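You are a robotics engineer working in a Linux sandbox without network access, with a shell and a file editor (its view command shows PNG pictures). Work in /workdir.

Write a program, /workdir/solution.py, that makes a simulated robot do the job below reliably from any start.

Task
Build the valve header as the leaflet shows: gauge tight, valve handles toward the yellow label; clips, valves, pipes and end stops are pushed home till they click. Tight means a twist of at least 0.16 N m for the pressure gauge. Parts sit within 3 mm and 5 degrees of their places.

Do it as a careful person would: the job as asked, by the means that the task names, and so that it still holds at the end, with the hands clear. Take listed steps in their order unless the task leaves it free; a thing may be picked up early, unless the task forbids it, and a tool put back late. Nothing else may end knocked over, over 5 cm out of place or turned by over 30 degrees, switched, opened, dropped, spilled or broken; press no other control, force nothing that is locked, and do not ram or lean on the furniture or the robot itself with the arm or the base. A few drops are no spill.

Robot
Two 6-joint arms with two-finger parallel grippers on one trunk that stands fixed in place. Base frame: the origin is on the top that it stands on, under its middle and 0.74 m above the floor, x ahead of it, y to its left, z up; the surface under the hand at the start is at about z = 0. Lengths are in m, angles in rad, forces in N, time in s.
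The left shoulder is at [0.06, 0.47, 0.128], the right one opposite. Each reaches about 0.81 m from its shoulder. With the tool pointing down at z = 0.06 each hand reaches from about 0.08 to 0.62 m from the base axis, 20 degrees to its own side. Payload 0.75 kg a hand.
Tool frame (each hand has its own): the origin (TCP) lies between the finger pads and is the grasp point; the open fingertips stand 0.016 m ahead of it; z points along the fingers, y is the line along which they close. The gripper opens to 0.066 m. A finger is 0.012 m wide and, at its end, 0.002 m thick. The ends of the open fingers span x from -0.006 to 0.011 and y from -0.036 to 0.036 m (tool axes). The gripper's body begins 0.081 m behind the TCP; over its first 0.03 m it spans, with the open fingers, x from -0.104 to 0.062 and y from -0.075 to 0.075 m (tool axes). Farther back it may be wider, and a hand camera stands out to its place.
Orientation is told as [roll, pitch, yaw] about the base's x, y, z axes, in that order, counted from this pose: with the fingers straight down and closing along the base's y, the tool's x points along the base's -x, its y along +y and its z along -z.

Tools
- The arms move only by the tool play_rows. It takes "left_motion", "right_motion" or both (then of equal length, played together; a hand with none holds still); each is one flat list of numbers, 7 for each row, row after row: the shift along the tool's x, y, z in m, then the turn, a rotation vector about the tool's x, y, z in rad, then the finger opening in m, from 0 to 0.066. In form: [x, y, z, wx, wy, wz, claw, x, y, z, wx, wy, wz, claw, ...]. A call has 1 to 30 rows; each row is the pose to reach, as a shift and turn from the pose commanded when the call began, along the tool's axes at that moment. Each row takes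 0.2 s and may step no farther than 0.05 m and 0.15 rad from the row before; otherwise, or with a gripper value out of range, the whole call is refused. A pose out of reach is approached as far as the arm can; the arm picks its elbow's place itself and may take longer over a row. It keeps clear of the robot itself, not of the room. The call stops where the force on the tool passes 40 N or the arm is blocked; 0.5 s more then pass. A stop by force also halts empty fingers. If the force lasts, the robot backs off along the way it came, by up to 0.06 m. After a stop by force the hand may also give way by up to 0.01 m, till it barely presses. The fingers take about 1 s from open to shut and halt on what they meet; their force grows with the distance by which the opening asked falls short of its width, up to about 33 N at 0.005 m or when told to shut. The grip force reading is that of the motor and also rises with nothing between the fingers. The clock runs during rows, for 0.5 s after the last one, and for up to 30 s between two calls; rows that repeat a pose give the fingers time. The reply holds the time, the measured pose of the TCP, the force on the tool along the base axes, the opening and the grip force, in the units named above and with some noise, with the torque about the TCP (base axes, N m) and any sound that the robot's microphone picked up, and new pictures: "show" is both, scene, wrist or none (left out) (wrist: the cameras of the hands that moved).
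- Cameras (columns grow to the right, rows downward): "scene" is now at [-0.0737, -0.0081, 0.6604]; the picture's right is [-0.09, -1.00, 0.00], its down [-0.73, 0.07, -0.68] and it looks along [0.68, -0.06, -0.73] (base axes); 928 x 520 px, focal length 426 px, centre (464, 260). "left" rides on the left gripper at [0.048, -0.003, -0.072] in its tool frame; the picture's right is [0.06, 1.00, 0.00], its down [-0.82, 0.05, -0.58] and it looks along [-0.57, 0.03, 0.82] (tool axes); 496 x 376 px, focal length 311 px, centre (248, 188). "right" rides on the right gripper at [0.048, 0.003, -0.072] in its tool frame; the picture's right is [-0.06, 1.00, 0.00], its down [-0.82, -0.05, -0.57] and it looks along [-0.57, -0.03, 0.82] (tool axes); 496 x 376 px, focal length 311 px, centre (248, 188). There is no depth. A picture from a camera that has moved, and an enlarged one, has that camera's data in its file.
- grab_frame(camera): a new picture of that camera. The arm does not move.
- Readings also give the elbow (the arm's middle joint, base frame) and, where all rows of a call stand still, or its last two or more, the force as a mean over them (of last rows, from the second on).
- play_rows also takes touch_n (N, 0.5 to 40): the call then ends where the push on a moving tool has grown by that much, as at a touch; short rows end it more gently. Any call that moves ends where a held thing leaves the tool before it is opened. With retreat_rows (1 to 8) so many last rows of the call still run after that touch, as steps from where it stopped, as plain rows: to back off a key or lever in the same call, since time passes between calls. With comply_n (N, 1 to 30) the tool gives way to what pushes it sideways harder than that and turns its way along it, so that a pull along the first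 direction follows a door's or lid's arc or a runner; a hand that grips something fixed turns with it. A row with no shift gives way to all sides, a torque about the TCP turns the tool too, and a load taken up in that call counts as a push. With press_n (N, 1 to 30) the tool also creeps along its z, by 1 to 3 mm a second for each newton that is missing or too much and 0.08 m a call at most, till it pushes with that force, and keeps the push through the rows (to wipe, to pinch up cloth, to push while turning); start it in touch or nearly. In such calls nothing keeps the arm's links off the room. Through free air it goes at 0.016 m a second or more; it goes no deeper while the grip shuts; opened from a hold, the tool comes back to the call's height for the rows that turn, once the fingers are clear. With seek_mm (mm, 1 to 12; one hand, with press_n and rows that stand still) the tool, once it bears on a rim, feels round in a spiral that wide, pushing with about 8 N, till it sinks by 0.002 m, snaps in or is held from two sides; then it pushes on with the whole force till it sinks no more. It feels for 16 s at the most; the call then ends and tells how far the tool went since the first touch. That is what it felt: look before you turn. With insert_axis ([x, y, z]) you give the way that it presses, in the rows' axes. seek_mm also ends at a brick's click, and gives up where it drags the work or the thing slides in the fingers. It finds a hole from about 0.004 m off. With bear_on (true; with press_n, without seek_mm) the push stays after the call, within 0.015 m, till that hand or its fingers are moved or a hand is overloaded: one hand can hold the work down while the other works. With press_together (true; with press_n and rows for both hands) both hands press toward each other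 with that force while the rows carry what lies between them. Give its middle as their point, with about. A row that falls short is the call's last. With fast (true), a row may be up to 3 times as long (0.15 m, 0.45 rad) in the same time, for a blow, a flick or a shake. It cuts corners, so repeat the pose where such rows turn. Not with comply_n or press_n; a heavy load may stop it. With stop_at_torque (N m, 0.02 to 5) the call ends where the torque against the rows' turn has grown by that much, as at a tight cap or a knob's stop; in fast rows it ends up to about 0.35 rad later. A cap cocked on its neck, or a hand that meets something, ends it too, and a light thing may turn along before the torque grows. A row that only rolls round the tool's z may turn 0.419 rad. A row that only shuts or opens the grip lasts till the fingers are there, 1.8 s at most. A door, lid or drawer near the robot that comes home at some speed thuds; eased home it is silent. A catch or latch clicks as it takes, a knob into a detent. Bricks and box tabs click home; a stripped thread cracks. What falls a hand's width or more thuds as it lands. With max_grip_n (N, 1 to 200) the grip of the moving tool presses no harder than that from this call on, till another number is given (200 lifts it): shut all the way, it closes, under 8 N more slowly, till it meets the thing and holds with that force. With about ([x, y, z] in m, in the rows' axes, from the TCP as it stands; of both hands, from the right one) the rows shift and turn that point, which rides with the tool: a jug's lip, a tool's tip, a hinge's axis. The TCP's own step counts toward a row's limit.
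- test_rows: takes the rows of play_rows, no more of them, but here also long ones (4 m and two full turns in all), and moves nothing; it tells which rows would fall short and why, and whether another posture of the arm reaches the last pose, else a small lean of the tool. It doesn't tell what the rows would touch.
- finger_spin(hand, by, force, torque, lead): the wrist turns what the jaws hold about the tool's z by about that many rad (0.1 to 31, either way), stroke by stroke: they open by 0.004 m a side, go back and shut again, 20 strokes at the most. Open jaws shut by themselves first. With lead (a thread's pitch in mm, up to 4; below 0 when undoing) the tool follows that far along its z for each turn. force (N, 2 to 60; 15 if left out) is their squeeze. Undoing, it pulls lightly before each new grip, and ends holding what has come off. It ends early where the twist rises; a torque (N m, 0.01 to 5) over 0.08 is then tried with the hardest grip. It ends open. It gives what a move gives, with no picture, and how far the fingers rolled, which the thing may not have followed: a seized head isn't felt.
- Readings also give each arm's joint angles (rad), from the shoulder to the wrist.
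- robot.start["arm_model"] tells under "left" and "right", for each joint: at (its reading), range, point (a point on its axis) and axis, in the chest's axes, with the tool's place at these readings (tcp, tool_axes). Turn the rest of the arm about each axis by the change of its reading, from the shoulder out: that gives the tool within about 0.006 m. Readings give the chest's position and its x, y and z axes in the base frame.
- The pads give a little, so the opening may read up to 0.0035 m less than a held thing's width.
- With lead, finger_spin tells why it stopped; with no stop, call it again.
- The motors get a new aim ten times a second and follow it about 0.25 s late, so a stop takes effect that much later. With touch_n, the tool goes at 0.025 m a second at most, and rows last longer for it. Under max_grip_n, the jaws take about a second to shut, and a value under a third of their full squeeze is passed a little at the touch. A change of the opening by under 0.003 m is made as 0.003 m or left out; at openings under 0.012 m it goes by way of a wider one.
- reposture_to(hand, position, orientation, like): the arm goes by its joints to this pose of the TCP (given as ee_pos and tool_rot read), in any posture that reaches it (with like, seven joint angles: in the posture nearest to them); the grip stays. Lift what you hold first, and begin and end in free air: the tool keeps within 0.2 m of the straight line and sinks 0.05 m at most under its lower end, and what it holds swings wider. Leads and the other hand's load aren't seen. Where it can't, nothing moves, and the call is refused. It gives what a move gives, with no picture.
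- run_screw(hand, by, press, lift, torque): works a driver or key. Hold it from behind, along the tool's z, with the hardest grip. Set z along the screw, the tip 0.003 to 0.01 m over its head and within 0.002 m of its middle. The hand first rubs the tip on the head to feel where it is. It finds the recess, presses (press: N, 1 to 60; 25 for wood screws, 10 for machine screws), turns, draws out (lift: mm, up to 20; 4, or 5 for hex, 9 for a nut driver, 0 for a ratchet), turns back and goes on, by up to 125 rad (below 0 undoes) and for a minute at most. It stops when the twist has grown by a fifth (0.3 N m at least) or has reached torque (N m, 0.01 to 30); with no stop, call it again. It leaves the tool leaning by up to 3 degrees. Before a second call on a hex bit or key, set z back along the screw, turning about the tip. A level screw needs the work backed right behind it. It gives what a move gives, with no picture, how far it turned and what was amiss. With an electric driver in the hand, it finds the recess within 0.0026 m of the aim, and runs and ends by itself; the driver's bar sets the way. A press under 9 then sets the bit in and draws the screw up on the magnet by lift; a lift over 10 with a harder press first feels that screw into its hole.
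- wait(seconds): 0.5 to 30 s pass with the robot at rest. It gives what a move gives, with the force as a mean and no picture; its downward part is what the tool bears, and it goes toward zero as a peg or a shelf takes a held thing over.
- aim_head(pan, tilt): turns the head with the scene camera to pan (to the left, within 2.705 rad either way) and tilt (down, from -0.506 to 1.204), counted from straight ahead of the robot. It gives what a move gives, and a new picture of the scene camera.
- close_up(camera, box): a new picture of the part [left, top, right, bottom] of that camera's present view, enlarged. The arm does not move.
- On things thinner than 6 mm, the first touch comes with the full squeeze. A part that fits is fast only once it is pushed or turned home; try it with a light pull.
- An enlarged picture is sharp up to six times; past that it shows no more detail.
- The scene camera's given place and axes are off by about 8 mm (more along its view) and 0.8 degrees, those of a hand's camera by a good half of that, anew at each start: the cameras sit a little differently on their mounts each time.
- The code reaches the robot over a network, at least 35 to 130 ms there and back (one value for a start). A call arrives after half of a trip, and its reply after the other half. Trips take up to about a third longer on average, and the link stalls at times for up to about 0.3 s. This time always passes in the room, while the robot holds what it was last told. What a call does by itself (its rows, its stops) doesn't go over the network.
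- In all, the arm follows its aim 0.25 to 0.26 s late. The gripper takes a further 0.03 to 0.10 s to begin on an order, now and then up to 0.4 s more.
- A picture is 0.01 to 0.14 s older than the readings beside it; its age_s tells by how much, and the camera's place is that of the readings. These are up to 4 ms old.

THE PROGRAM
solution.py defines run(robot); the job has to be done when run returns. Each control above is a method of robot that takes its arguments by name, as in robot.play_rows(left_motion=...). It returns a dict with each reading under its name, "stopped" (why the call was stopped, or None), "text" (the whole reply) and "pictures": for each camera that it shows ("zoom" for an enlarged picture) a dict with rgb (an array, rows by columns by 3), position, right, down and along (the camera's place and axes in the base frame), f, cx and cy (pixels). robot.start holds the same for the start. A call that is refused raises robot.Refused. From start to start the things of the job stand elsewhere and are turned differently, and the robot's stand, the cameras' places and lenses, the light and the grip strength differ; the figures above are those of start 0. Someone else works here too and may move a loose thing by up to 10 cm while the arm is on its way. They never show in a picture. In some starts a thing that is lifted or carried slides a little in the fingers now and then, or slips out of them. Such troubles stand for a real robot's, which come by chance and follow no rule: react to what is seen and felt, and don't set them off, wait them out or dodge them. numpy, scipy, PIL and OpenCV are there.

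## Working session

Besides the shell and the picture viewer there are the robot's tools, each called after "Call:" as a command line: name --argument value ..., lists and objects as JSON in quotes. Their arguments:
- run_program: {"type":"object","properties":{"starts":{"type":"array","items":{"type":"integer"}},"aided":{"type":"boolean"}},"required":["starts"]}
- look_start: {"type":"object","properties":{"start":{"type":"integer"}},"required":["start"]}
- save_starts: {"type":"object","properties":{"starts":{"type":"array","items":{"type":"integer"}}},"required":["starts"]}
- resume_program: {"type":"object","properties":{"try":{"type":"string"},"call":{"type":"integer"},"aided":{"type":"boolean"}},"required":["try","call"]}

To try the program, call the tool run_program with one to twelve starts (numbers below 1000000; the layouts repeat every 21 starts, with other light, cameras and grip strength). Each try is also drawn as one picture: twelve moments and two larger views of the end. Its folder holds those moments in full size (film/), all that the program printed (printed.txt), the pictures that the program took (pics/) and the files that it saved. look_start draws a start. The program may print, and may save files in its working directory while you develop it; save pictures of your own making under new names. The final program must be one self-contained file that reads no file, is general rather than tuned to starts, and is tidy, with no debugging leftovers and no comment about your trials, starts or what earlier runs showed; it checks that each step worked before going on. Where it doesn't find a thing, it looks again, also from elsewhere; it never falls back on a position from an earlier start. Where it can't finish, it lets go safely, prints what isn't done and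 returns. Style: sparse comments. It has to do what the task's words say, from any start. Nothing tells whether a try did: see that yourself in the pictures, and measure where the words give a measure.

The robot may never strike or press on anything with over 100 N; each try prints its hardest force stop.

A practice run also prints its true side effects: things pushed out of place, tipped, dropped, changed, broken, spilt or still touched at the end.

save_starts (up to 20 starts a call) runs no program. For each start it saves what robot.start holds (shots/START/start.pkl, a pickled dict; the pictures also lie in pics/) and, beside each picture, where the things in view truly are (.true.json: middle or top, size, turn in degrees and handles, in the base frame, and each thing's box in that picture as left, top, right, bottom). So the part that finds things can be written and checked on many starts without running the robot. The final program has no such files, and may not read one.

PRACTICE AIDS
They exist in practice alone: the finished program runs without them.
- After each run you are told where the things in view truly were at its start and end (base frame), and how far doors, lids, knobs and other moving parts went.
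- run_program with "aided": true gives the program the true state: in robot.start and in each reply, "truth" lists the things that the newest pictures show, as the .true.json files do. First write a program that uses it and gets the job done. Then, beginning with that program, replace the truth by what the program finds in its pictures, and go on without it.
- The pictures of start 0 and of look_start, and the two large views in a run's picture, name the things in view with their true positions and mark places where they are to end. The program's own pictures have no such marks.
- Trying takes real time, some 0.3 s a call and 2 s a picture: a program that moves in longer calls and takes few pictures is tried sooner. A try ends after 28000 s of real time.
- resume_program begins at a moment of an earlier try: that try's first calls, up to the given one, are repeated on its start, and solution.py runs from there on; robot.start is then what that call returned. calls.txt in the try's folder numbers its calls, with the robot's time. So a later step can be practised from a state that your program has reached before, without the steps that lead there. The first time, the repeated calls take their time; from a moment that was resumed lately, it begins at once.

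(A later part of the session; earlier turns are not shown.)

View /workdir/runs/073_start402/film.png

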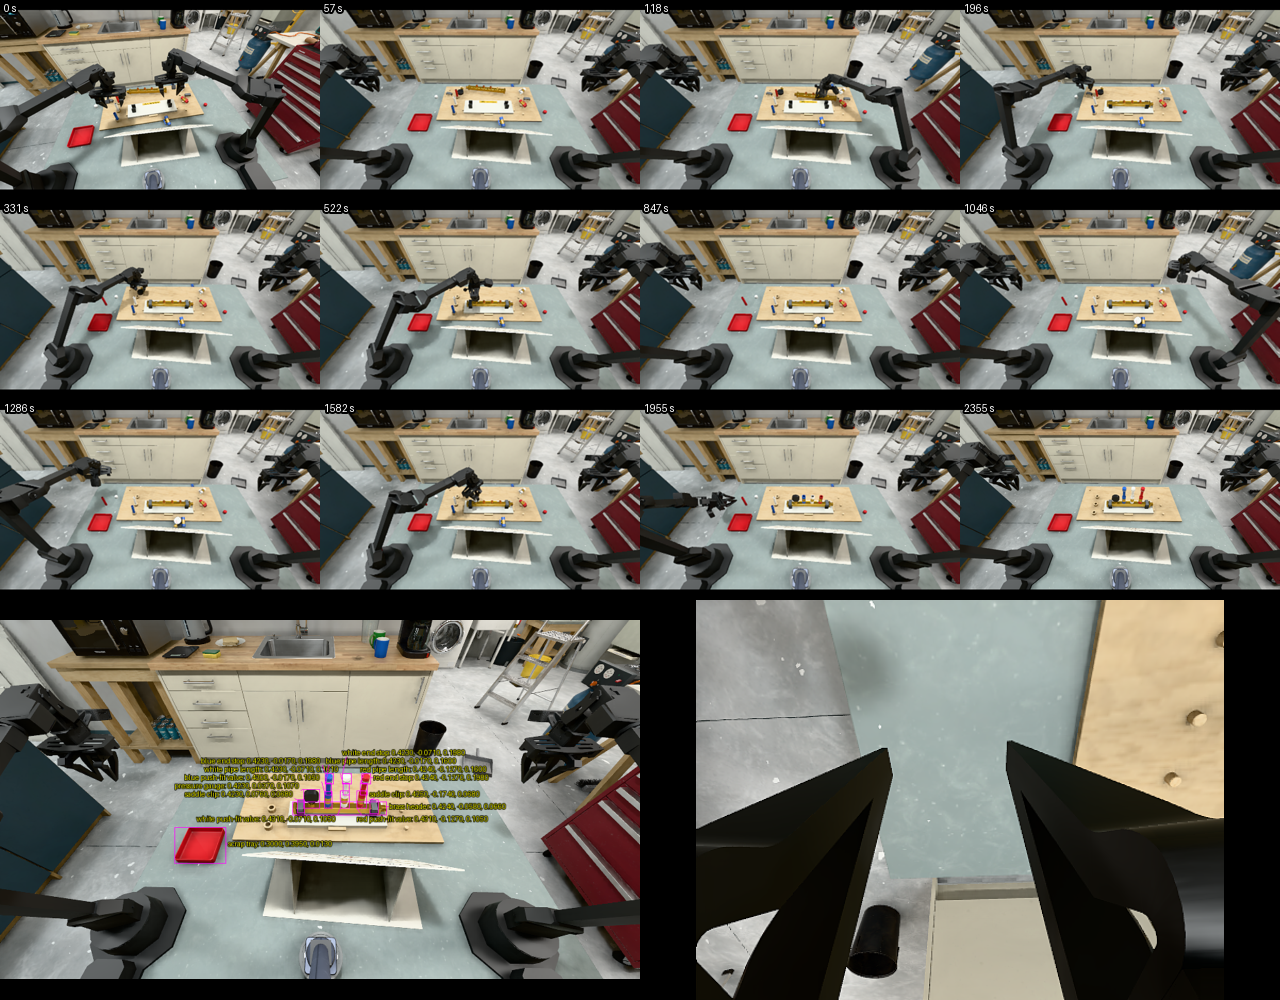

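```bash
cd /workdir; sed -n '/^\[\(2[3-9][0-9]\|3[0-9][0-9]\)\]/p' runs/073_start402/log.txt | cut -c1-170 | head -120; cat src/f_hand.py
```

```text
[233]     twist -0.04 q5 2.44 -> 2.68 z 123.9
[234]     bear 4 [-0.2  0.1 -2.4][0.2 0.2 0.1] F [-2.7  2.9  3.7] 
[241]     twist -0.05 q5 2.68 -> -0.69 z 120.4
[242]     bear 0 [-0.1  0.1  0.2][-0.1  0.  -0. ] F [-8.4  9.4 -6.1] 
[243]     jaws 66.0 -> 65.9 0.1
[245]     jaws 0 -> 21.5 31.4
[246]     bear 2 [-0.1  0.  -0.1][-0.  -0.1  0. ] F [ 6.8 -9.  11.4] 
[253]     twist -0.07 q5 2.45 -> -0.68 z 118.2
[254]     bear 0 [0.1 0.1 0.1][-0.1  0.  -0.1] F [ 10.  -11.4   5. ] 
[255]     jaws 66.0 -> 65.5 0.1
[257]     jaws 0 -> 21.5 31.0
[258]     bear 2 [ 0.1 -0.  -0.1][ 0.  0. -0.] F [-0.2  0.2  7.1] 
[265]     twist -0.02 q5 2.45 -> -0.69 z 126.3
[266]     bear 0 [-0.1  0.1  0.1][-0.1  0.  -0.2] F [ 1.  -1.7 -0.2] 
[267]     jaws 66.0 -> 65.9 0.1
[269]     jaws 0 -> 21.5 31.4
[270]     bear 2 [-0.   0.  -0.1][ 0. -0. -0.] F [ 5.8 -6.   9.2] 
[277]     twist -0.01 q5 2.45 -> -0.69 z 123.9
[278]     bear 0 [ 0.1 -0.   0.1][ 0.1  0.1 -0.1] F [ 1.6 -0.8 -0.9] 
[279]     jaws 66.0 -> 65.9 0.0
[281]     jaws 0 -> 21.5 31.4
[282]     bear 2 [-0.   0.  -0.2][ 0. -0. -0.] F [-7.3  7.   3.8] 
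[289]     twist -0.07 q5 2.45 -> -0.68 z 118.7
[290]     bear 0 [ 0.  -0.   0.1][ 0.1  0.  -0.2] F [-1.2  2.9  0.1] 
[291]     jaws 66.0 -> 65.5 0.0
[293]     jaws 0 -> 21.1 31.3
[294]     bear 2 [ 0.1 -0.  -0.1][ 0.  0. -0.] F [-0.1 -1.7  6.9] 
[302]     twist 0.18 q5 2.45 -> -0.68 z 119.7
[303]     bear 0 [-0.5  0.3  0.3][-0.1  0.2 -0. ] F [-7.3  7.5  0.6] 
[304]     jaws 66.0 -> 65.5 0.0
[306]     jaws 0 -> 21.5 30.6
[307]     bear 2 [ 0.1 -0.1 -0.1][-0.  0.  0.] F [ 3.3 -3.6 10.6] 
[310]     twist 0.66 q5 2.45 -> 2.31 z 124.1
[311]     bear 0 [ 0.2 -0.   0. ][0. 0. 0.] F [ 5.1 -6.2  3.3] 
[311] NOTE wound 1085.5 True
[313]     bear 0 [ 0. -0.  0.][-0.  -0.   0.1] F [ 3.7 -3.1  1.2] 
[314]     jaws 66.0 -> 65.9 0.0
[316]     jaws 0 -> 21.5 31.5
[317]     bear -3 [-0.9  0.3  0.8][ 0.1  0.1 -0.1] F [-7.   7.8 -8. ] 
[319]     bear 0 [-0.1 -0.3 -0.5][-0.  -0.   0.3] F [ 5.6 -6.   0.8] 
[320]     jaws 66.0 -> 65.9 0.0
[322]     jaws 0 -> 21.5 31.0
[323]     bear -3 [-0.5  0.   0.9][ 0.1 -0.   0. ] F [ -9.1   8.4 -15.9] 
[325]     bear 0 [-0.1  0.1 -0. ][0.1 0.1 0.2] F [ 5.2 -4.8 -0.1] 
[326]     jaws 66.0 -> 65.5 0.1
[328]     jaws 0 -> 21.5 30.6
[329]     bear -3 [-0.4  0.2  0.8][0.1 0.1 0. ] F [ -4.3   4.6 -12.5] 
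[331]     bear 0 [ 0.  -0.  -0.5][0.  0.1 0.2] F [ 10.3 -11.8   6.1] 
[332]     jaws 66.0 -> 65.9 0.0
[334]     jaws 0 -> 21.5 31.3
[335]     bear -3 [-0.6  0.6  0.7][ 0.1  0.1 -0. ] F [ -6.2   7.3 -14.1] 
[337]     bear 0 [ 0.1 -0.1 -0.5][-0.1 -0.1 -0. ] F [ 11.9 -14.3   4.8] 
[338]     jaws 66.0 -> 65.5 0.1
[340]     jaws 0 -> 21.5 31.2
[341]     bear -3 [-0.5  0.4  0.7][ 0.1  0.1 -0. ] F [ -3.8   2.7 -11.8] 
[343]     bear 0 [-0.1  0.  -0.1][-0.  -0.   0.2] F [ 1.1 -2.8 -1.9] 
[344]     jaws 66.0 -> 65.9 0.0
[346]     jaws 0 -> 21.5 31.5
[347]     bear -3 [ 0.  -0.   0.2][ 0.  -0.1  0. ] F [ 8.  -8.5 -5.8] 
[352]     twist -0.08 q5 2.44 -> 2.70 z 134.2
[353]     bear 4 [-0.5  0.2 -1.2][0.2 0.2 0. ] F [-6.3  6.8  4.2] 
[360]     twist -0.04 q5 2.70 -> -0.69 z 133.2
[361]     bear 0 [-0.4  0.3  0.1][ 0.   0.1 -0. ] F [-3.9  4.3 -2.7] 
[362]     jaws 66.0 -> 65.9 0.1
[364]     jaws 0 -> 0.0 21.1
[365]     bear 2 [-0.5  0.4 -3.1][0.2 0.2 0.1] F [ 1.1 -1.7  3.8] 
[372]     twist -0.05 q5 2.45 -> -0.69 z 120.2
[373]     bear 0 [ 0.7 -0.1  0.2][-0.  -0.2  0. ] F [ 3.7 -4.7  1.7] 
[374]     jaws 66.0 -> 65.5 0.1
[376]     jaws 0 -> 0.0 23.5
[377]     bear 2 [-0.4  0.1 -3.6][ 0.2  0.2 -0. ] F [ 2.2 -2.8  2.7] 
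[384]     twist -0.10 q5 2.45 -> -0.69 z 124.0
[385]     bear 0 [ 1.  -0.3  0.1][-0.1 -0.2  0. ] F [ 8.1 -9.1  2.4] 
[386]     jaws 66.0 -> 65.9 0.1
[388]     jaws 0 -> 0.0 21.1
[389]     bear 2 [-0.6  0.9 -3.8][ 0.3  0.2 -0. ] F [ 1.5 -2.4  2.8] 
[396]     twist -0.07 q5 2.44 -> -0.69 z 119.0
[397]     bear 0 [ 0.4 -0.1  0.8][-0.1 -0.2  0.1] F [ 7.2 -7.8  2.6] 
[398]     jaws 66.0 -> 65.9 0.0


# ---------------------------------------------------------------- one arm

SAG = np.array([0, 45, 23, 90, 60, 0]) * 1e-3
PLAY = np.array([5, 7, 7, 2.5, 2.6, 8]) * 1e-3
RUB = np.array([0, .26, .25, 0, 0, 0])
STIFFNESS = np.array([150, 195, 215, 50, 70, 15]) * 1e3
HEAVY = 3.
WRIST_DRAG, WRIST_LAG, TIGHT, LEAD_IN = .16, .04, .42, .245
MIDDLE = np.array([425., 0, 14])


class Trouble(Exception):
    """A step went wrong and has to be looked at anew."""


def park_pose(side):
    return pose([350, -540 * side, 270], DOWN)


class Hand:
    """One arm. Joint angles are as read, poses are true ones, by what the hand camera has shown."""

    def __init__(self, robot, side):
        self.robot, self.side = robot, side
        self.name = 'left' if side == LEFT else 'right'
        self.take(robot.start)
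        self.aim, self.opening = self.read, OPEN
        self.lens = self.told_lens = inv(self.read) @ camera_pose(robot.start['pictures'][self.name])
        self.gain = 1.
        self.trim = np.zeros((2, 6))
        self.held, self.grip, self.span, self.firm, self.load = None, None, 0., False, 0.
        self.heard, self.astray, self.strength = '', False, 558.
        # joint offsets, the bench's shift and turn, and what is left at the tool
        self.error = np.zeros(16)
        self.doubt = np.diag(np.r_[[2 * DEG] * 6, 8, 8, 5, .5 * DEG, [1] * 3, [.35 * DEG] * 3] ** 2)
        self.seen_at = self.q

    def take(self, reply):
        get = lambda key: np.array(reply[f'{self.name}_{key}'], float)
        self.read = pose(get('ee_pos') * 1e3, Rotation.from_euler('xyz', get('tool_rot')).as_matrix() @ DOWN)
        self.q = inverse(self.side, self.read)[0]
        self.width, self.force, self.torque = float(get('width')) * 1e3, get('force'), get('torque')
        self.reply = reply

    def frames(self, error):
        return shifted(turn(error[9] * Z, MIDDLE), error[6:9]), pose(error[10:13], rot(error[13:]))

    def pose(self, q=None, error=None):
        error = self.error if error is None else error
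        world, tool = self.frames(error)
        return world @ forward(self.side, (self.q if q is None else q) + error[:6]) @ tool

    def solve(self, T):
        """Joint angles for tool poses, and the room that is left to the limits (below 0 is out of reach)."""
        world, tool = self.frames(self.error)
        q, short = inverse(self.side, inv(world) @ T @ inv(tool))
        q = q - self.error[:6]
        q[..., 3::2] = (q[..., 3::2] + PI) % (2 * PI) - PI
        return q, np.minimum(q - LOW, HIGH - q).min(-1) - short / 100

    def points(self, q, opening):
        return apply(self.frames(self.error)[0], arm_points(self.side, q + self.error[:6], opening))

    def shape(self, T=None):
        T = self.pose() if T is None else T
        _, wrist, elbow = links(self.side, self.q + self.error[:6])
        arm = [rod(32, -20, norm(b - a), BLACK, a, unit(b - a)) for a, b in ((wrist, elbow), (elbow, shoulder(self.side)))]
        return (finger_shape(self.width) + GRIPPER).at(T) + Shape(arm)

    def strain(self, q):
        """The mean lever with which the arm and a heavy load weigh on the shoulder."""
        T, wrist, _ = links(self.side, q + self.error[:6])
        return (stretch(self.side, T[..., :3, 3]) + 2 * stretch(self.side, wrist)) / 3

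    def slope(self, q):
        T = self.pose(q)
        return np.array([np.r_[gap(T, self.pose(q, self.error + e))] for e in 1e-5 * np.eye(16)]).T * 1e5

    def leeway(self):
        """How far the tool may be from where it is thought to be, after the way since the last look."""
        fade = np.exp(-norm(self.q - self.seen_at) / 1.5)
        self.seen_at = self.q
        self.error[10:] *= fade
        keep = np.r_[np.ones(10), np.full(6, fade)]
        self.doubt = self.doubt * np.outer(keep, keep) + np.diag((1 - keep ** 2) * np.r_[np.zeros(10), [1] * 3, [.35 * DEG] * 3] ** 2)
        H = self.slope(self.q)
        return np.linalg.cholesky(H @ self.doubt @ H.T + np.diag([.5] * 3 + [.2 * DEG] * 3) ** 2)

    def correct(self, T, cov):
        before = self.error
        for _ in range(2):
            H = self.slope(self.q)
            K = self.doubt @ H.T @ np.linalg.inv(H @ self.doubt @ H.T + cov)
            self.error = before + K @ (np.r_[gap(self.pose(), T)] + H @ (self.error - before))
        self.doubt = self.doubt - K @ H @ self.doubt

    def command(self, q, way, force):
        """What to ask of the soft joints so that they come to q, going this way and exerting this force."""
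        T = forward(self.side, q[:, None] + 1e-4 * np.eye(7, 6, -1))
        tip, body = T[..., :3, 3], T[..., 2, 3] - 100 * T[..., 2, 2]
        lever = (body[:, :1] - body[:, 1:]) * 10
        torque = np.einsum('nji,ni->nj', (tip[:, 1:] - tip[:, :1]) * 1e4, np.broadcast_to(force + self.load * Z, (len(q), 3)))
        trim = self.trim.mean(0) + way * (self.trim[1] - self.trim[0]) / 2
        twist = torque / STIFFNESS - SAG * lever
        return q + twist + way * (PLAY + RUB * np.abs(twist)) + trim

    def send(self, aims, opening=None, **options):
        """Plays commanded poses; tells why the robot stopped, if it did."""
        self.opening = self.opening if opening is None else float(np.clip(opening, 0, OPEN))
        rows, last = [], self.aim
        for T in aims:
            v, w = gap(last, T)
            n = int(max(norm(v) / 48, norm(w) / .145)) + 1
            rows += [blend(last, T, i / n) for i in range(1, n)] + [T]
            last = T
        for i in range(0, len(rows), 30):
            steps = [inv(self.aim) @ T for T in rows[i:i + 30]]
            motion = [float(v) for D in steps for v in (*D[:3, 3] / 1e3, *rotvec(D), self.opening / 1e3)]
            reply = self.robot.play_rows(**{self.name + '_motion': motion}, **options)
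            self.take(reply)
            self.heard += str(reply.get('heard', ''))
            self.aim = rows[i:i + 30][-1]
            why = reply['stopped'] or next((key for key in reply if 'out of reach' in key), None)
            if why:
                if 'left the tool' in why:
                    self.lose()
                self.aim, self.astray = self.pushing(0), True
                return why

    def follow(self, path, opening=None, learn=True, **options):
        """Goes along joint angles and leaves the joints at rest in the middle of their friction."""
        path = np.array(path)
        steps = np.diff(np.vstack([self.q, path]), axis=0)
        way = np.zeros_like(steps)
        for i, step in enumerate(steps):
            way[i] = np.where(np.abs(step) > 2e-4, np.sign(step), way[i - 1])
        moved = np.abs(path - self.q).max(0) > 4e-4
        way *= moved
        self.trim *= np.exp(-np.abs(steps).sum(0).max() / 2)
        rows = np.vstack([path, path[-1], path[-1]]), np.vstack([way, way[-1], 0 * way[-1]])
        why = self.send(forward(self.side, self.command(*rows, np.zeros(3))), opening, **options)
        if why:
            raise Trouble(why)
        if learn:
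            miss = np.clip(path[-1] - self.q, -.012, .012) * moved
            self.trim += miss * np.where(way[-1] == np.array([[-1], [1]]), .6, .3)

    def straight(self, T, step):
        """Joint angles along the straight line to a pose, or None."""
        start = self.pose()
        v, w = gap(start, T)
        n = int(max(norm(v) / step, norm(w) * 250 / step)) + 1
        q, room = self.solve(np.array([blend(start, T, i / n) for i in range(n + 1)]))
        if room.min() > min(room[0], 0) - .05 and np.abs(np.diff(q, axis=0)).max() < 1:
            return q[1:]

    def can_slide(self, T):
        return self.straight(T, 10) is not None

    def slide(self, T, step, **options):
        path = self.straight(T, step)
        if path is None:
            raise Trouble('out of reach')
        self.follow(path, **options)

    def reach(self, T, step, within=1.5):
        """Slides to a pose, and once more if the joints came to rest beside it; tells how far off they are."""
        for _ in range(2):
            self.slide(T, step)
            off = norm((T - self.pose())[:3, 3])
            if off < within:
                break
        return off

    def pushing(self, force):
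        """The command with which the arm, where it stands, pushes straight down with a force."""
        lever = jacobian(self.side, self.q)[2]
        way = -np.sign(lever * force) * (np.abs(lever) > 30)
        return forward(self.side, self.command(self.q[None], way, -force * Z)[0])

    def bear(self, force):
        return self.send([self.pushing(force)] * 2)

    def tap(self, T, top, soft):
        """Goes up to a height, over a pose and slowly down; the last soft mm so as to push nothing aside."""
        here = self.pose()
        up = [shifted(here, (top - here[2, 3]) * s * Z) for s in (.5, 1)]
        down = [shifted(T, z * Z) for z in np.linspace(top - T[2, 3], soft, int((top - T[2, 3] - soft) / 1.5) + 2)]
        path = self.solve(np.array(up + down[:1] + down))[0]
        lever = jacobian(self.side, path[-1])[2]
        give = lever / STIFFNESS / (lever @ (lever / STIFFNESS))
        self.follow(np.vstack([path, path[-1] - np.outer(np.arange(1.5, soft + 1, 1.5), give)]), learn=False)

    def wriggle(self, T, about):
        """Turns the tool to and fro about an upright line while it sways a little along y."""
        poses = [turn(3 * DEG * np.sin(3 * a) * Z, about) @ shifted(T, np.sin(a) * Y) for a in np.linspace(0, 2 * PI, 13)[1:]]
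        self.follow(self.solve(np.array(poses))[0], learn=False)

    def rolled(self):
        return self.side * self.q[5]

    def roll(self, to, rise=0.):
        by = to - self.rolled()
        self.send([shifted(self.aim, rise * s * Z) @ turn(by * s * Z) for s in (.5, 1)])

    def twist(self, to, limit, stride):
        """Rolls the tool to an angle; tells whether it met a twist over the limit on its way."""
        way, left, step = np.sign(to - self.rolled()), abs(to - self.rolled()), min(.1, stride)
        while left > .01:
            step = min(step, left)
            rows = [self.aim @ turn(way * step * s * Z) for s in np.linspace(0, 1, int(step / .11) + 2)[1:]]
            self.send(rows, **{'stop_at_torque': .45} if step > .1 else {})
            felt = -way * self.torque @ self.read[:3, 2] - WRIST_DRAG
            if felt > limit:
                return True
            left, step = left - step, .03 if felt > .1 else stride
        return False

    def regrip(self, roll, height):
        self.bear(0)
        self.jaws(OPEN)
        self.roll(roll, height - self.pose()[2, 3])
        self.jaws(0)

    def wind(self, zero):
        """Screws what the jaws hold in by half turns from a roll angle; tells how far, and whether it is tight."""
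        height = self.pose()[2, 3]
        # a thread that has taken already resists this; any other takes that much after turning about
        self.twist(zero - LEAD_IN, .2, .07)
        for n in range(10):
            if n:
                self.regrip(zero, height)
            self.bear(2 if n else 4)
            tight = self.twist(zero + PI, TIGHT, .6)
            if tight:
                break
        self.bear(0)
        return n * PI + self.rolled() - zero - WRIST_LAG, tight

    def unwind(self, zero, turned):
        height = self.pose()[2, 3]
        self.roll(zero)
        for _ in range(int((turned + WRIST_LAG) / PI)):
            self.regrip(zero + PI, height)
            self.bear(-3)
            self.roll(zero)

    def raised(self, q, by):
        """Joint angles with the tool higher by so much, and nearer to the shoulder if need be."""
        T = self.pose(q)
        for inward in (0, .3, .7, 1.2):
            up, room = self.solve(shifted(T, by * (Z + inward * unit((shoulder(self.side) - T[:3, 3]) * [1, 1, 0]))))
            if room > 0 and np.abs(up - q).max() < 1.2 and up[2] > (BENT if self.load > HEAVY else min(q[2] - .05, .8)):
                return up
        return q - np.array([0, by / 500, 0, 0, 0, 0])

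    def rise(self, by):
        self.follow(np.linspace(self.q, self.raised(self.q, by), int(by / 5) + 2)[1:])

    def lift(self, height):
        """Goes up by so much; tells whether it got there."""
        T = shifted(self.pose(), height * Z)
        for _ in range(2):
            try:
                self.slide(T, 8) if self.can_slide(T) else self.rise(T[2, 3] - self.pose()[2, 3])
            except Trouble:
                return False
            if self.pose()[2, 3] > T[2, 3] - 5:
                return True

    def jaws(self, opening, **options):
        why = self.send([self.aim] * 2, opening, **options)
        if why:
            raise Trouble(why)

    def parked(self):
        return norm((self.pose() - park_pose(self.side))[:3, 3]) < 60

    def square_grip(self):
        """Takes the axis of a round part to lie midway between the pads, as they force it to."""
        pad, across = apply(self.grip, PAD), unit(self.grip[:3, 1] * [1, 1, 0])
        self.grip = shifted(turn(swing(self.grip[:3, 1], across), pad) @ self.grip, -(pad @ across) * across)

    def lose(self):
        if self.held is not None:
            self.held.T = self.held.last = None
        self.held, self.load = None, 0.

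    def rest_at(self, q):
        """Goes to joint angles that lie in free air, which also makes sure of the commanded pose."""
        self.trim[:] = 0
        q = self.command(q[None], 0, 0)[0]
        self.aim, self.astray = forward(self.side, q), False
        turns = Rotation.from_matrix(self.aim[:3, :3] @ DOWN).as_euler('xyz')
        self.take(self.robot.reposture_to(hand=self.name, position=list(self.aim[:3, 3] / 1e3), orientation=list(turns),
                                          like=list(np.insert(q, 2, 0))))

    def view(self, around=None, radius=0):
        """A picture by the hand camera, enlarged on a ball if one is given."""
        if around is None:
            picture = self.robot.grab_frame(camera=self.name)['pictures'][self.name]
        else:
            picture = enlarge(self.robot, self.name, self.pose() @ self.lens, self.wide, around, radius, 3)
        view = View(picture, self.gain)
        self.q = inverse(self.side, view.told @ inv(self.told_lens))[0]
        view.T = self.pose() @ self.lens
        return view


def enlarge(robot, camera, T, wide, around, radius, most):
    L = apply(inv(T), around)
    centre = wide.centre + wide.f * L[:2] / L[2]
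    half = wide.size / 2 * np.clip(2 * radius * wide.f / L[2] / wide.size[1], 1 / most, 1)
    centre = np.clip(centre, half, wide.size - half)
    return robot.close_up(camera=camera, box=[int(round(v)) for v in np.r_[centre - half, centre + half]])['pictures']['zoom']
```

```bash
cd /workdir; grep -H 'NOTE wound' runs/0[5-7]*/log.txt | awk -F'[/ ]' '{printf "%s:%s%s  ", $2, $(NF-1), substr($NF,1,1)} END{print ""}' | sed 's/_start/_/g' | fold -w 200; grep -n "DEPTH\b" src/*.py | head; sed -n '/^\[\(1[6-9][0-9]\|2[0-3][0-9]\)\]/p' runs/073_start405/log.txt | cut -c1-170 | head -110
```

```text
064_104:1075.9T  064_104:1081.9T  065_105:1082.0T  065_1057:1081.6T  065_1059:1081.6T  065_106:1081.5T  065_110:1082.0T  065_123:1081.6T  065_124:1081.4T  065_129:1081.2T  067_1061:1082.0T  067_221:10
81.5T  067_224:1081.8T  067_225:1081.9T  067_226:1081.4T  067_227:1082.3T  067_230:1081.6T  067_242:1082.4T  068_1061:1083.5T  068_221:1081.8T  068_300:1081.3T  068_301:1082.2T  068_303:1082.3T  068_3
04:1081.4T  068_306:1082.2T  073_400:1081.6T  073_402:1085.5T  073_402:1797.7F  073_402:1082.5T  073_405:1081.8T  073_407:1082.0T  073_409:1081.7T  073_411:1081.7T  073_416:1081.9T  073_419:1081.6T  
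src/g_plan.py:11:DEPTH = {'header': 26., 'clip': 7.5, 'gauge': 6., 'valve': 16.5, 'pipe': 18.5, 'stop': 15.5}
src/g_plan.py:90:    return max(DEPTH[part.kind] + 12, 22)
src/i_job.py:220:        depth, slack = DEPTH[kind], {'header': (1.2, 9, 1), 'clip': (1.4, 1.1, 1)}.get(kind, (1, 1, 1))
src/i_job.py:258:            aside = self.sway(part.colour, goal[:3, 3] + DEPTH[part.kind] * Z) if part.round else 0 * Z
src/i_job.py:260:            tool = self.align(hand, shifted(goal, aside), DEPTH[part.kind] + HOVER)
[160]   locate left 0.32 n140 [-0.5  1.2 -0.4][ 0.2 -0.   0.2]
[161]   spot gauge [ 2.6  1.3 -0.6][-0.  -1.2  1.3]
[161]   ends gauge lead 2.00
[162]     slide [-0.4 -0.4  0.4][-0.3  0.1  0. ] F [ 0.2 -1.1 -0.3] load 0.0
[163]   locate left 0.26 n109 [-1.5 -0.5 -0.6][ 0.  0. -0.]
[164]   spot gauge [ 0.   0.6 -0.3][-0.2  0.3  0.3]
[164]   ends gauge lead 3.00
[165]     slide [-0.3  0.8  0.5][-0.3 -0.   0.5] F [-5.7  2.4 -0.1] load 0.0
[166]     jaws 0 -> 48.8 33.2
[167]     slide [ 0.  -0.2  0.6][ 0.  -0.2 -0.2] F [ 0.1 -0.1 -1. ] load 0.7
[168]   grip 0.53 w48.8 [ 1.2  0.3 -0.3][ 0.1 -0.   0.3] 
[168]  put True [407.7  36.8  76. ] z [ 8.3 -0.1 -5.5] 0s
[171]   grip 0.41 w48.4 [1.3 0.  1.1][ 0.  -0.   0.2] 
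[172]   locate left 0.42 n54 [ 0.5 -0.1  1.3][ 0.1 -0.3 -0.2]
[173]     slide [ 0.9 -0.4  1.8][-0.1 -0.   0.5] F [-2.3  7.5 -2.2] load 0.7
[175]   held 0.41 off [ 0.5 -0.1  1.7] tilt [-0.1 -0.3] yaw 0.0 dgrip [-0.   0.2  0. ][-0.1 -0.   0.2] 
[176]     tap [0. 0.] -> [ 2.4 -0.9  6.9] F [-1.   4.4  0.5]
[177]     tap [-0.5  0.4] -> [-0.4 -1.2  7.2] F [ 1.7 -4.8  2.4]
[178]     tap [-0.4  1.2] -> [1.  0.7 7. ] F [-0.3  2.2  1.6]
[179]     tap [-1.6  1.1] -> [0.1 0.2 7. ] F [-0.6  1.2  2.2]
[180]     tap [-2.3  1.6] -> [-1.1  0.2  6.9] F [-1.8  2.8  0.6]
[181]     tap [-1.6  2.6] -> [-0.4  1.4  6.9] F [ 3.  -6.3  1.7]
[182]     tap [-0.4 -0.1] -> [ 0.5 -1.6  7. ] F [-2.2  1.8  1.6]
[183]     tap [-3.1  0.5] -> [-2.  -0.5  7. ] F [0.3 0.  2. ]
[184]     tap [0.1 2.7] -> [2.8 2.  6.9] F [ 0.4 -0.3 -0.2]
[184] NOTE feel gauge False 9
[185]     slide [0.2 0.3 0.3][-0.1 -0.1 -0.1] F [ 3.9 -5.6 -0.7] load 0.7
[187]   grip 0.40 w48.0 [-0.2  0.1 -0.5][-0.3  0.  -0.1] 
[188]   locate left 0.42 n55 [ 0.1 -0.1  0.1][ 0.  0. -0.]
[189]     slide [-0.3  0.4  0.3][ 0.1  0.  -0.1] F [-1.9  1.2 -2.3] load 0.7
[191]   held 0.42 off [-1.5  1.6  0.6] tilt [ 0.1 -0.3] yaw -0.4 dgrip [-0.   0.2 -0. ][-0.2  0.   0.1] 
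[192]     slide [ 0.3 -0.7  2. ][-0.3 -0.3 -0.1] F [ 1.4 -2.6 -0.5] load 0.7
[194]   held 0.41 off [ 0.2 -1.   1.6] tilt [-0.3  0.2] yaw -0.2 dgrip [0. 0. 0.][-0.3  0.  -0.1] 
[195]     tap [1.2 0. ] -> [ 3.  -0.8  7.2] F [-0.3  3.4  0.9]
[196]     tap [0.3 1.5] -> [2.1 1.8 7.2] F [-2.3  5.7  2. ]
[197]     tap [-0.2 -0.3] -> [ 1.4 -0.5  7.3] F [-1.   0.6  2.3]
[198]     tap [-2.   1.7] -> [-0.3  2.3  7.4] F [-1.8  0.9  0.8]
[199]     tap [-2.3 -1.7] -> [-0.3 -2.4  7.3] F [-1.2  2.1  1.8]
[200]     tap [-3.3  1. ] -> [-0.1  1.5  7. ] F [-0.2  2.5  0.2]
[201]     tap [-4.2  0.3] -> [-1.3  0.4  6.9] F [0.  1.2 0.9]
[202]     tap [-4.  -1.3] -> [-0.3 -0.9  6.6] F [-0.6  4.6  1.4]
[203]     tap [-4.9 -1.8] -> [-5.5 -0.8 -2.8] F [-2.1  5.  -2.3]
[203] NOTE feel gauge True 9
[204]     slide [ 0.3 -1.   0.2][ 0.   0.1 -0. ] F [-0.4  0.4 -3.3] load 0.7
[205]    ! play_rows  ['heard: thud']
[205]     jaws 61.5 -> 62.0 0.1
[206]     slide [ 0.5  1.  -1.7][0.5 0.1 0.1] F [-0.6  1.  -2.8] load 0.0
[208] NOTE seated gauge None 0.49 0.05 [ 2.1 -3.9 -1.7][-5.7 -3.7 -2.3] False
[208] PRINT gauge: it does not sit in its place
[213]   ends gauge lead 0.58
[213]   inspect gauge 3 None (array([489.7,  29.5,  32.9]), array([-7.7, -6.1,  1.8]))
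[213] plan gauge right w 50.0 firm True cost 12.7 z [ 1.7  3.4 -9.2] at [489.7  29.5  32.9] False 1s
[216]   locate right 0.37 n219 [-0.1 -1.3 -0.6][-0.3 -0.1 -0. ]
[217]   spot gauge [ 0.8  1.1 -2. ][-1.3 -0.1  3.1]
[217]   ends gauge lead 1.58
[218]     slide [ 0.3 -0.6  1.3][-0.  -0.2  0.1] F [ 4.   5.1 -0.6] load 0.0
[219]   locate right 0.26 n146 [ 0.4 -2.1 -0. ][ 0.1 -0.1  0. ]
[220]   spot gauge [ 0.6 -0.3  0.3][-0.5  0.  -0.3]
[220]   ends gauge lead 2.58
[221]     slide [0.6 0.5 5.6][ 0.2 -0.3 -0.1] F [-12.4 -13.4  -0.5] load 0.0
[222]     slide [0.4 0.5 0. ][ 0.3 -0.3 -0.3] F [9.3 8.3 3.7] load 0.0
[223]     jaws 0 -> 48.8 33.1
[224]     slide [ -0.5  -1.  -11.1][-0.8  0.7  0.1] F [-1.  -1.8 -4.5] load 0.7
[225]     slide [ -0.1   0.1 -12.4][-0.5  0.6 -0.1] F [10.7 12.1 -3.2] load 0.7
[226]     slide [-0.1  0.5 -0.9][0.1 0.1 0. ] F [14.1 15.8  0.6] load 0.7
[227]     jaws 62.300000000000004 -> 62.4 0.1
[228]     slide [-1.2 -2.2  2.7][-0.2 -0.1  0.1] F [-8.6 -9.  -2.2] load 0.0
[228] PRINT gauge: it does not come up
[232] plan gauge left w 50.0 firm True cost 13.8 z [ 3.3  0.4 -9.4] at [492.   30.2  31.2] False 1s
[235]   locate left 0.33 n237 [ 0.6 -0.1  0. ][ 0.1 -0.1 -0.1]
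[236]   spot gauge [-0.4 -1.3 -0.7][ 0.  -0.3  0.9]
[236]   ends gauge lead 3.58
[237]     slide [ 0.7  1.3 -2.9][0.2 0.  0. ] F [ 5.2 -6.6 -0.5] load 0.0
[238]   locate left 0.29 n125 [-0.8 -1.  -0. ][0.1 0.1 0.1]
[239]   spot gauge [ 1.5 -0.3  2.5][ 1.4 -2.9 -1.7]
[239]   ends gauge lead 4.58
```

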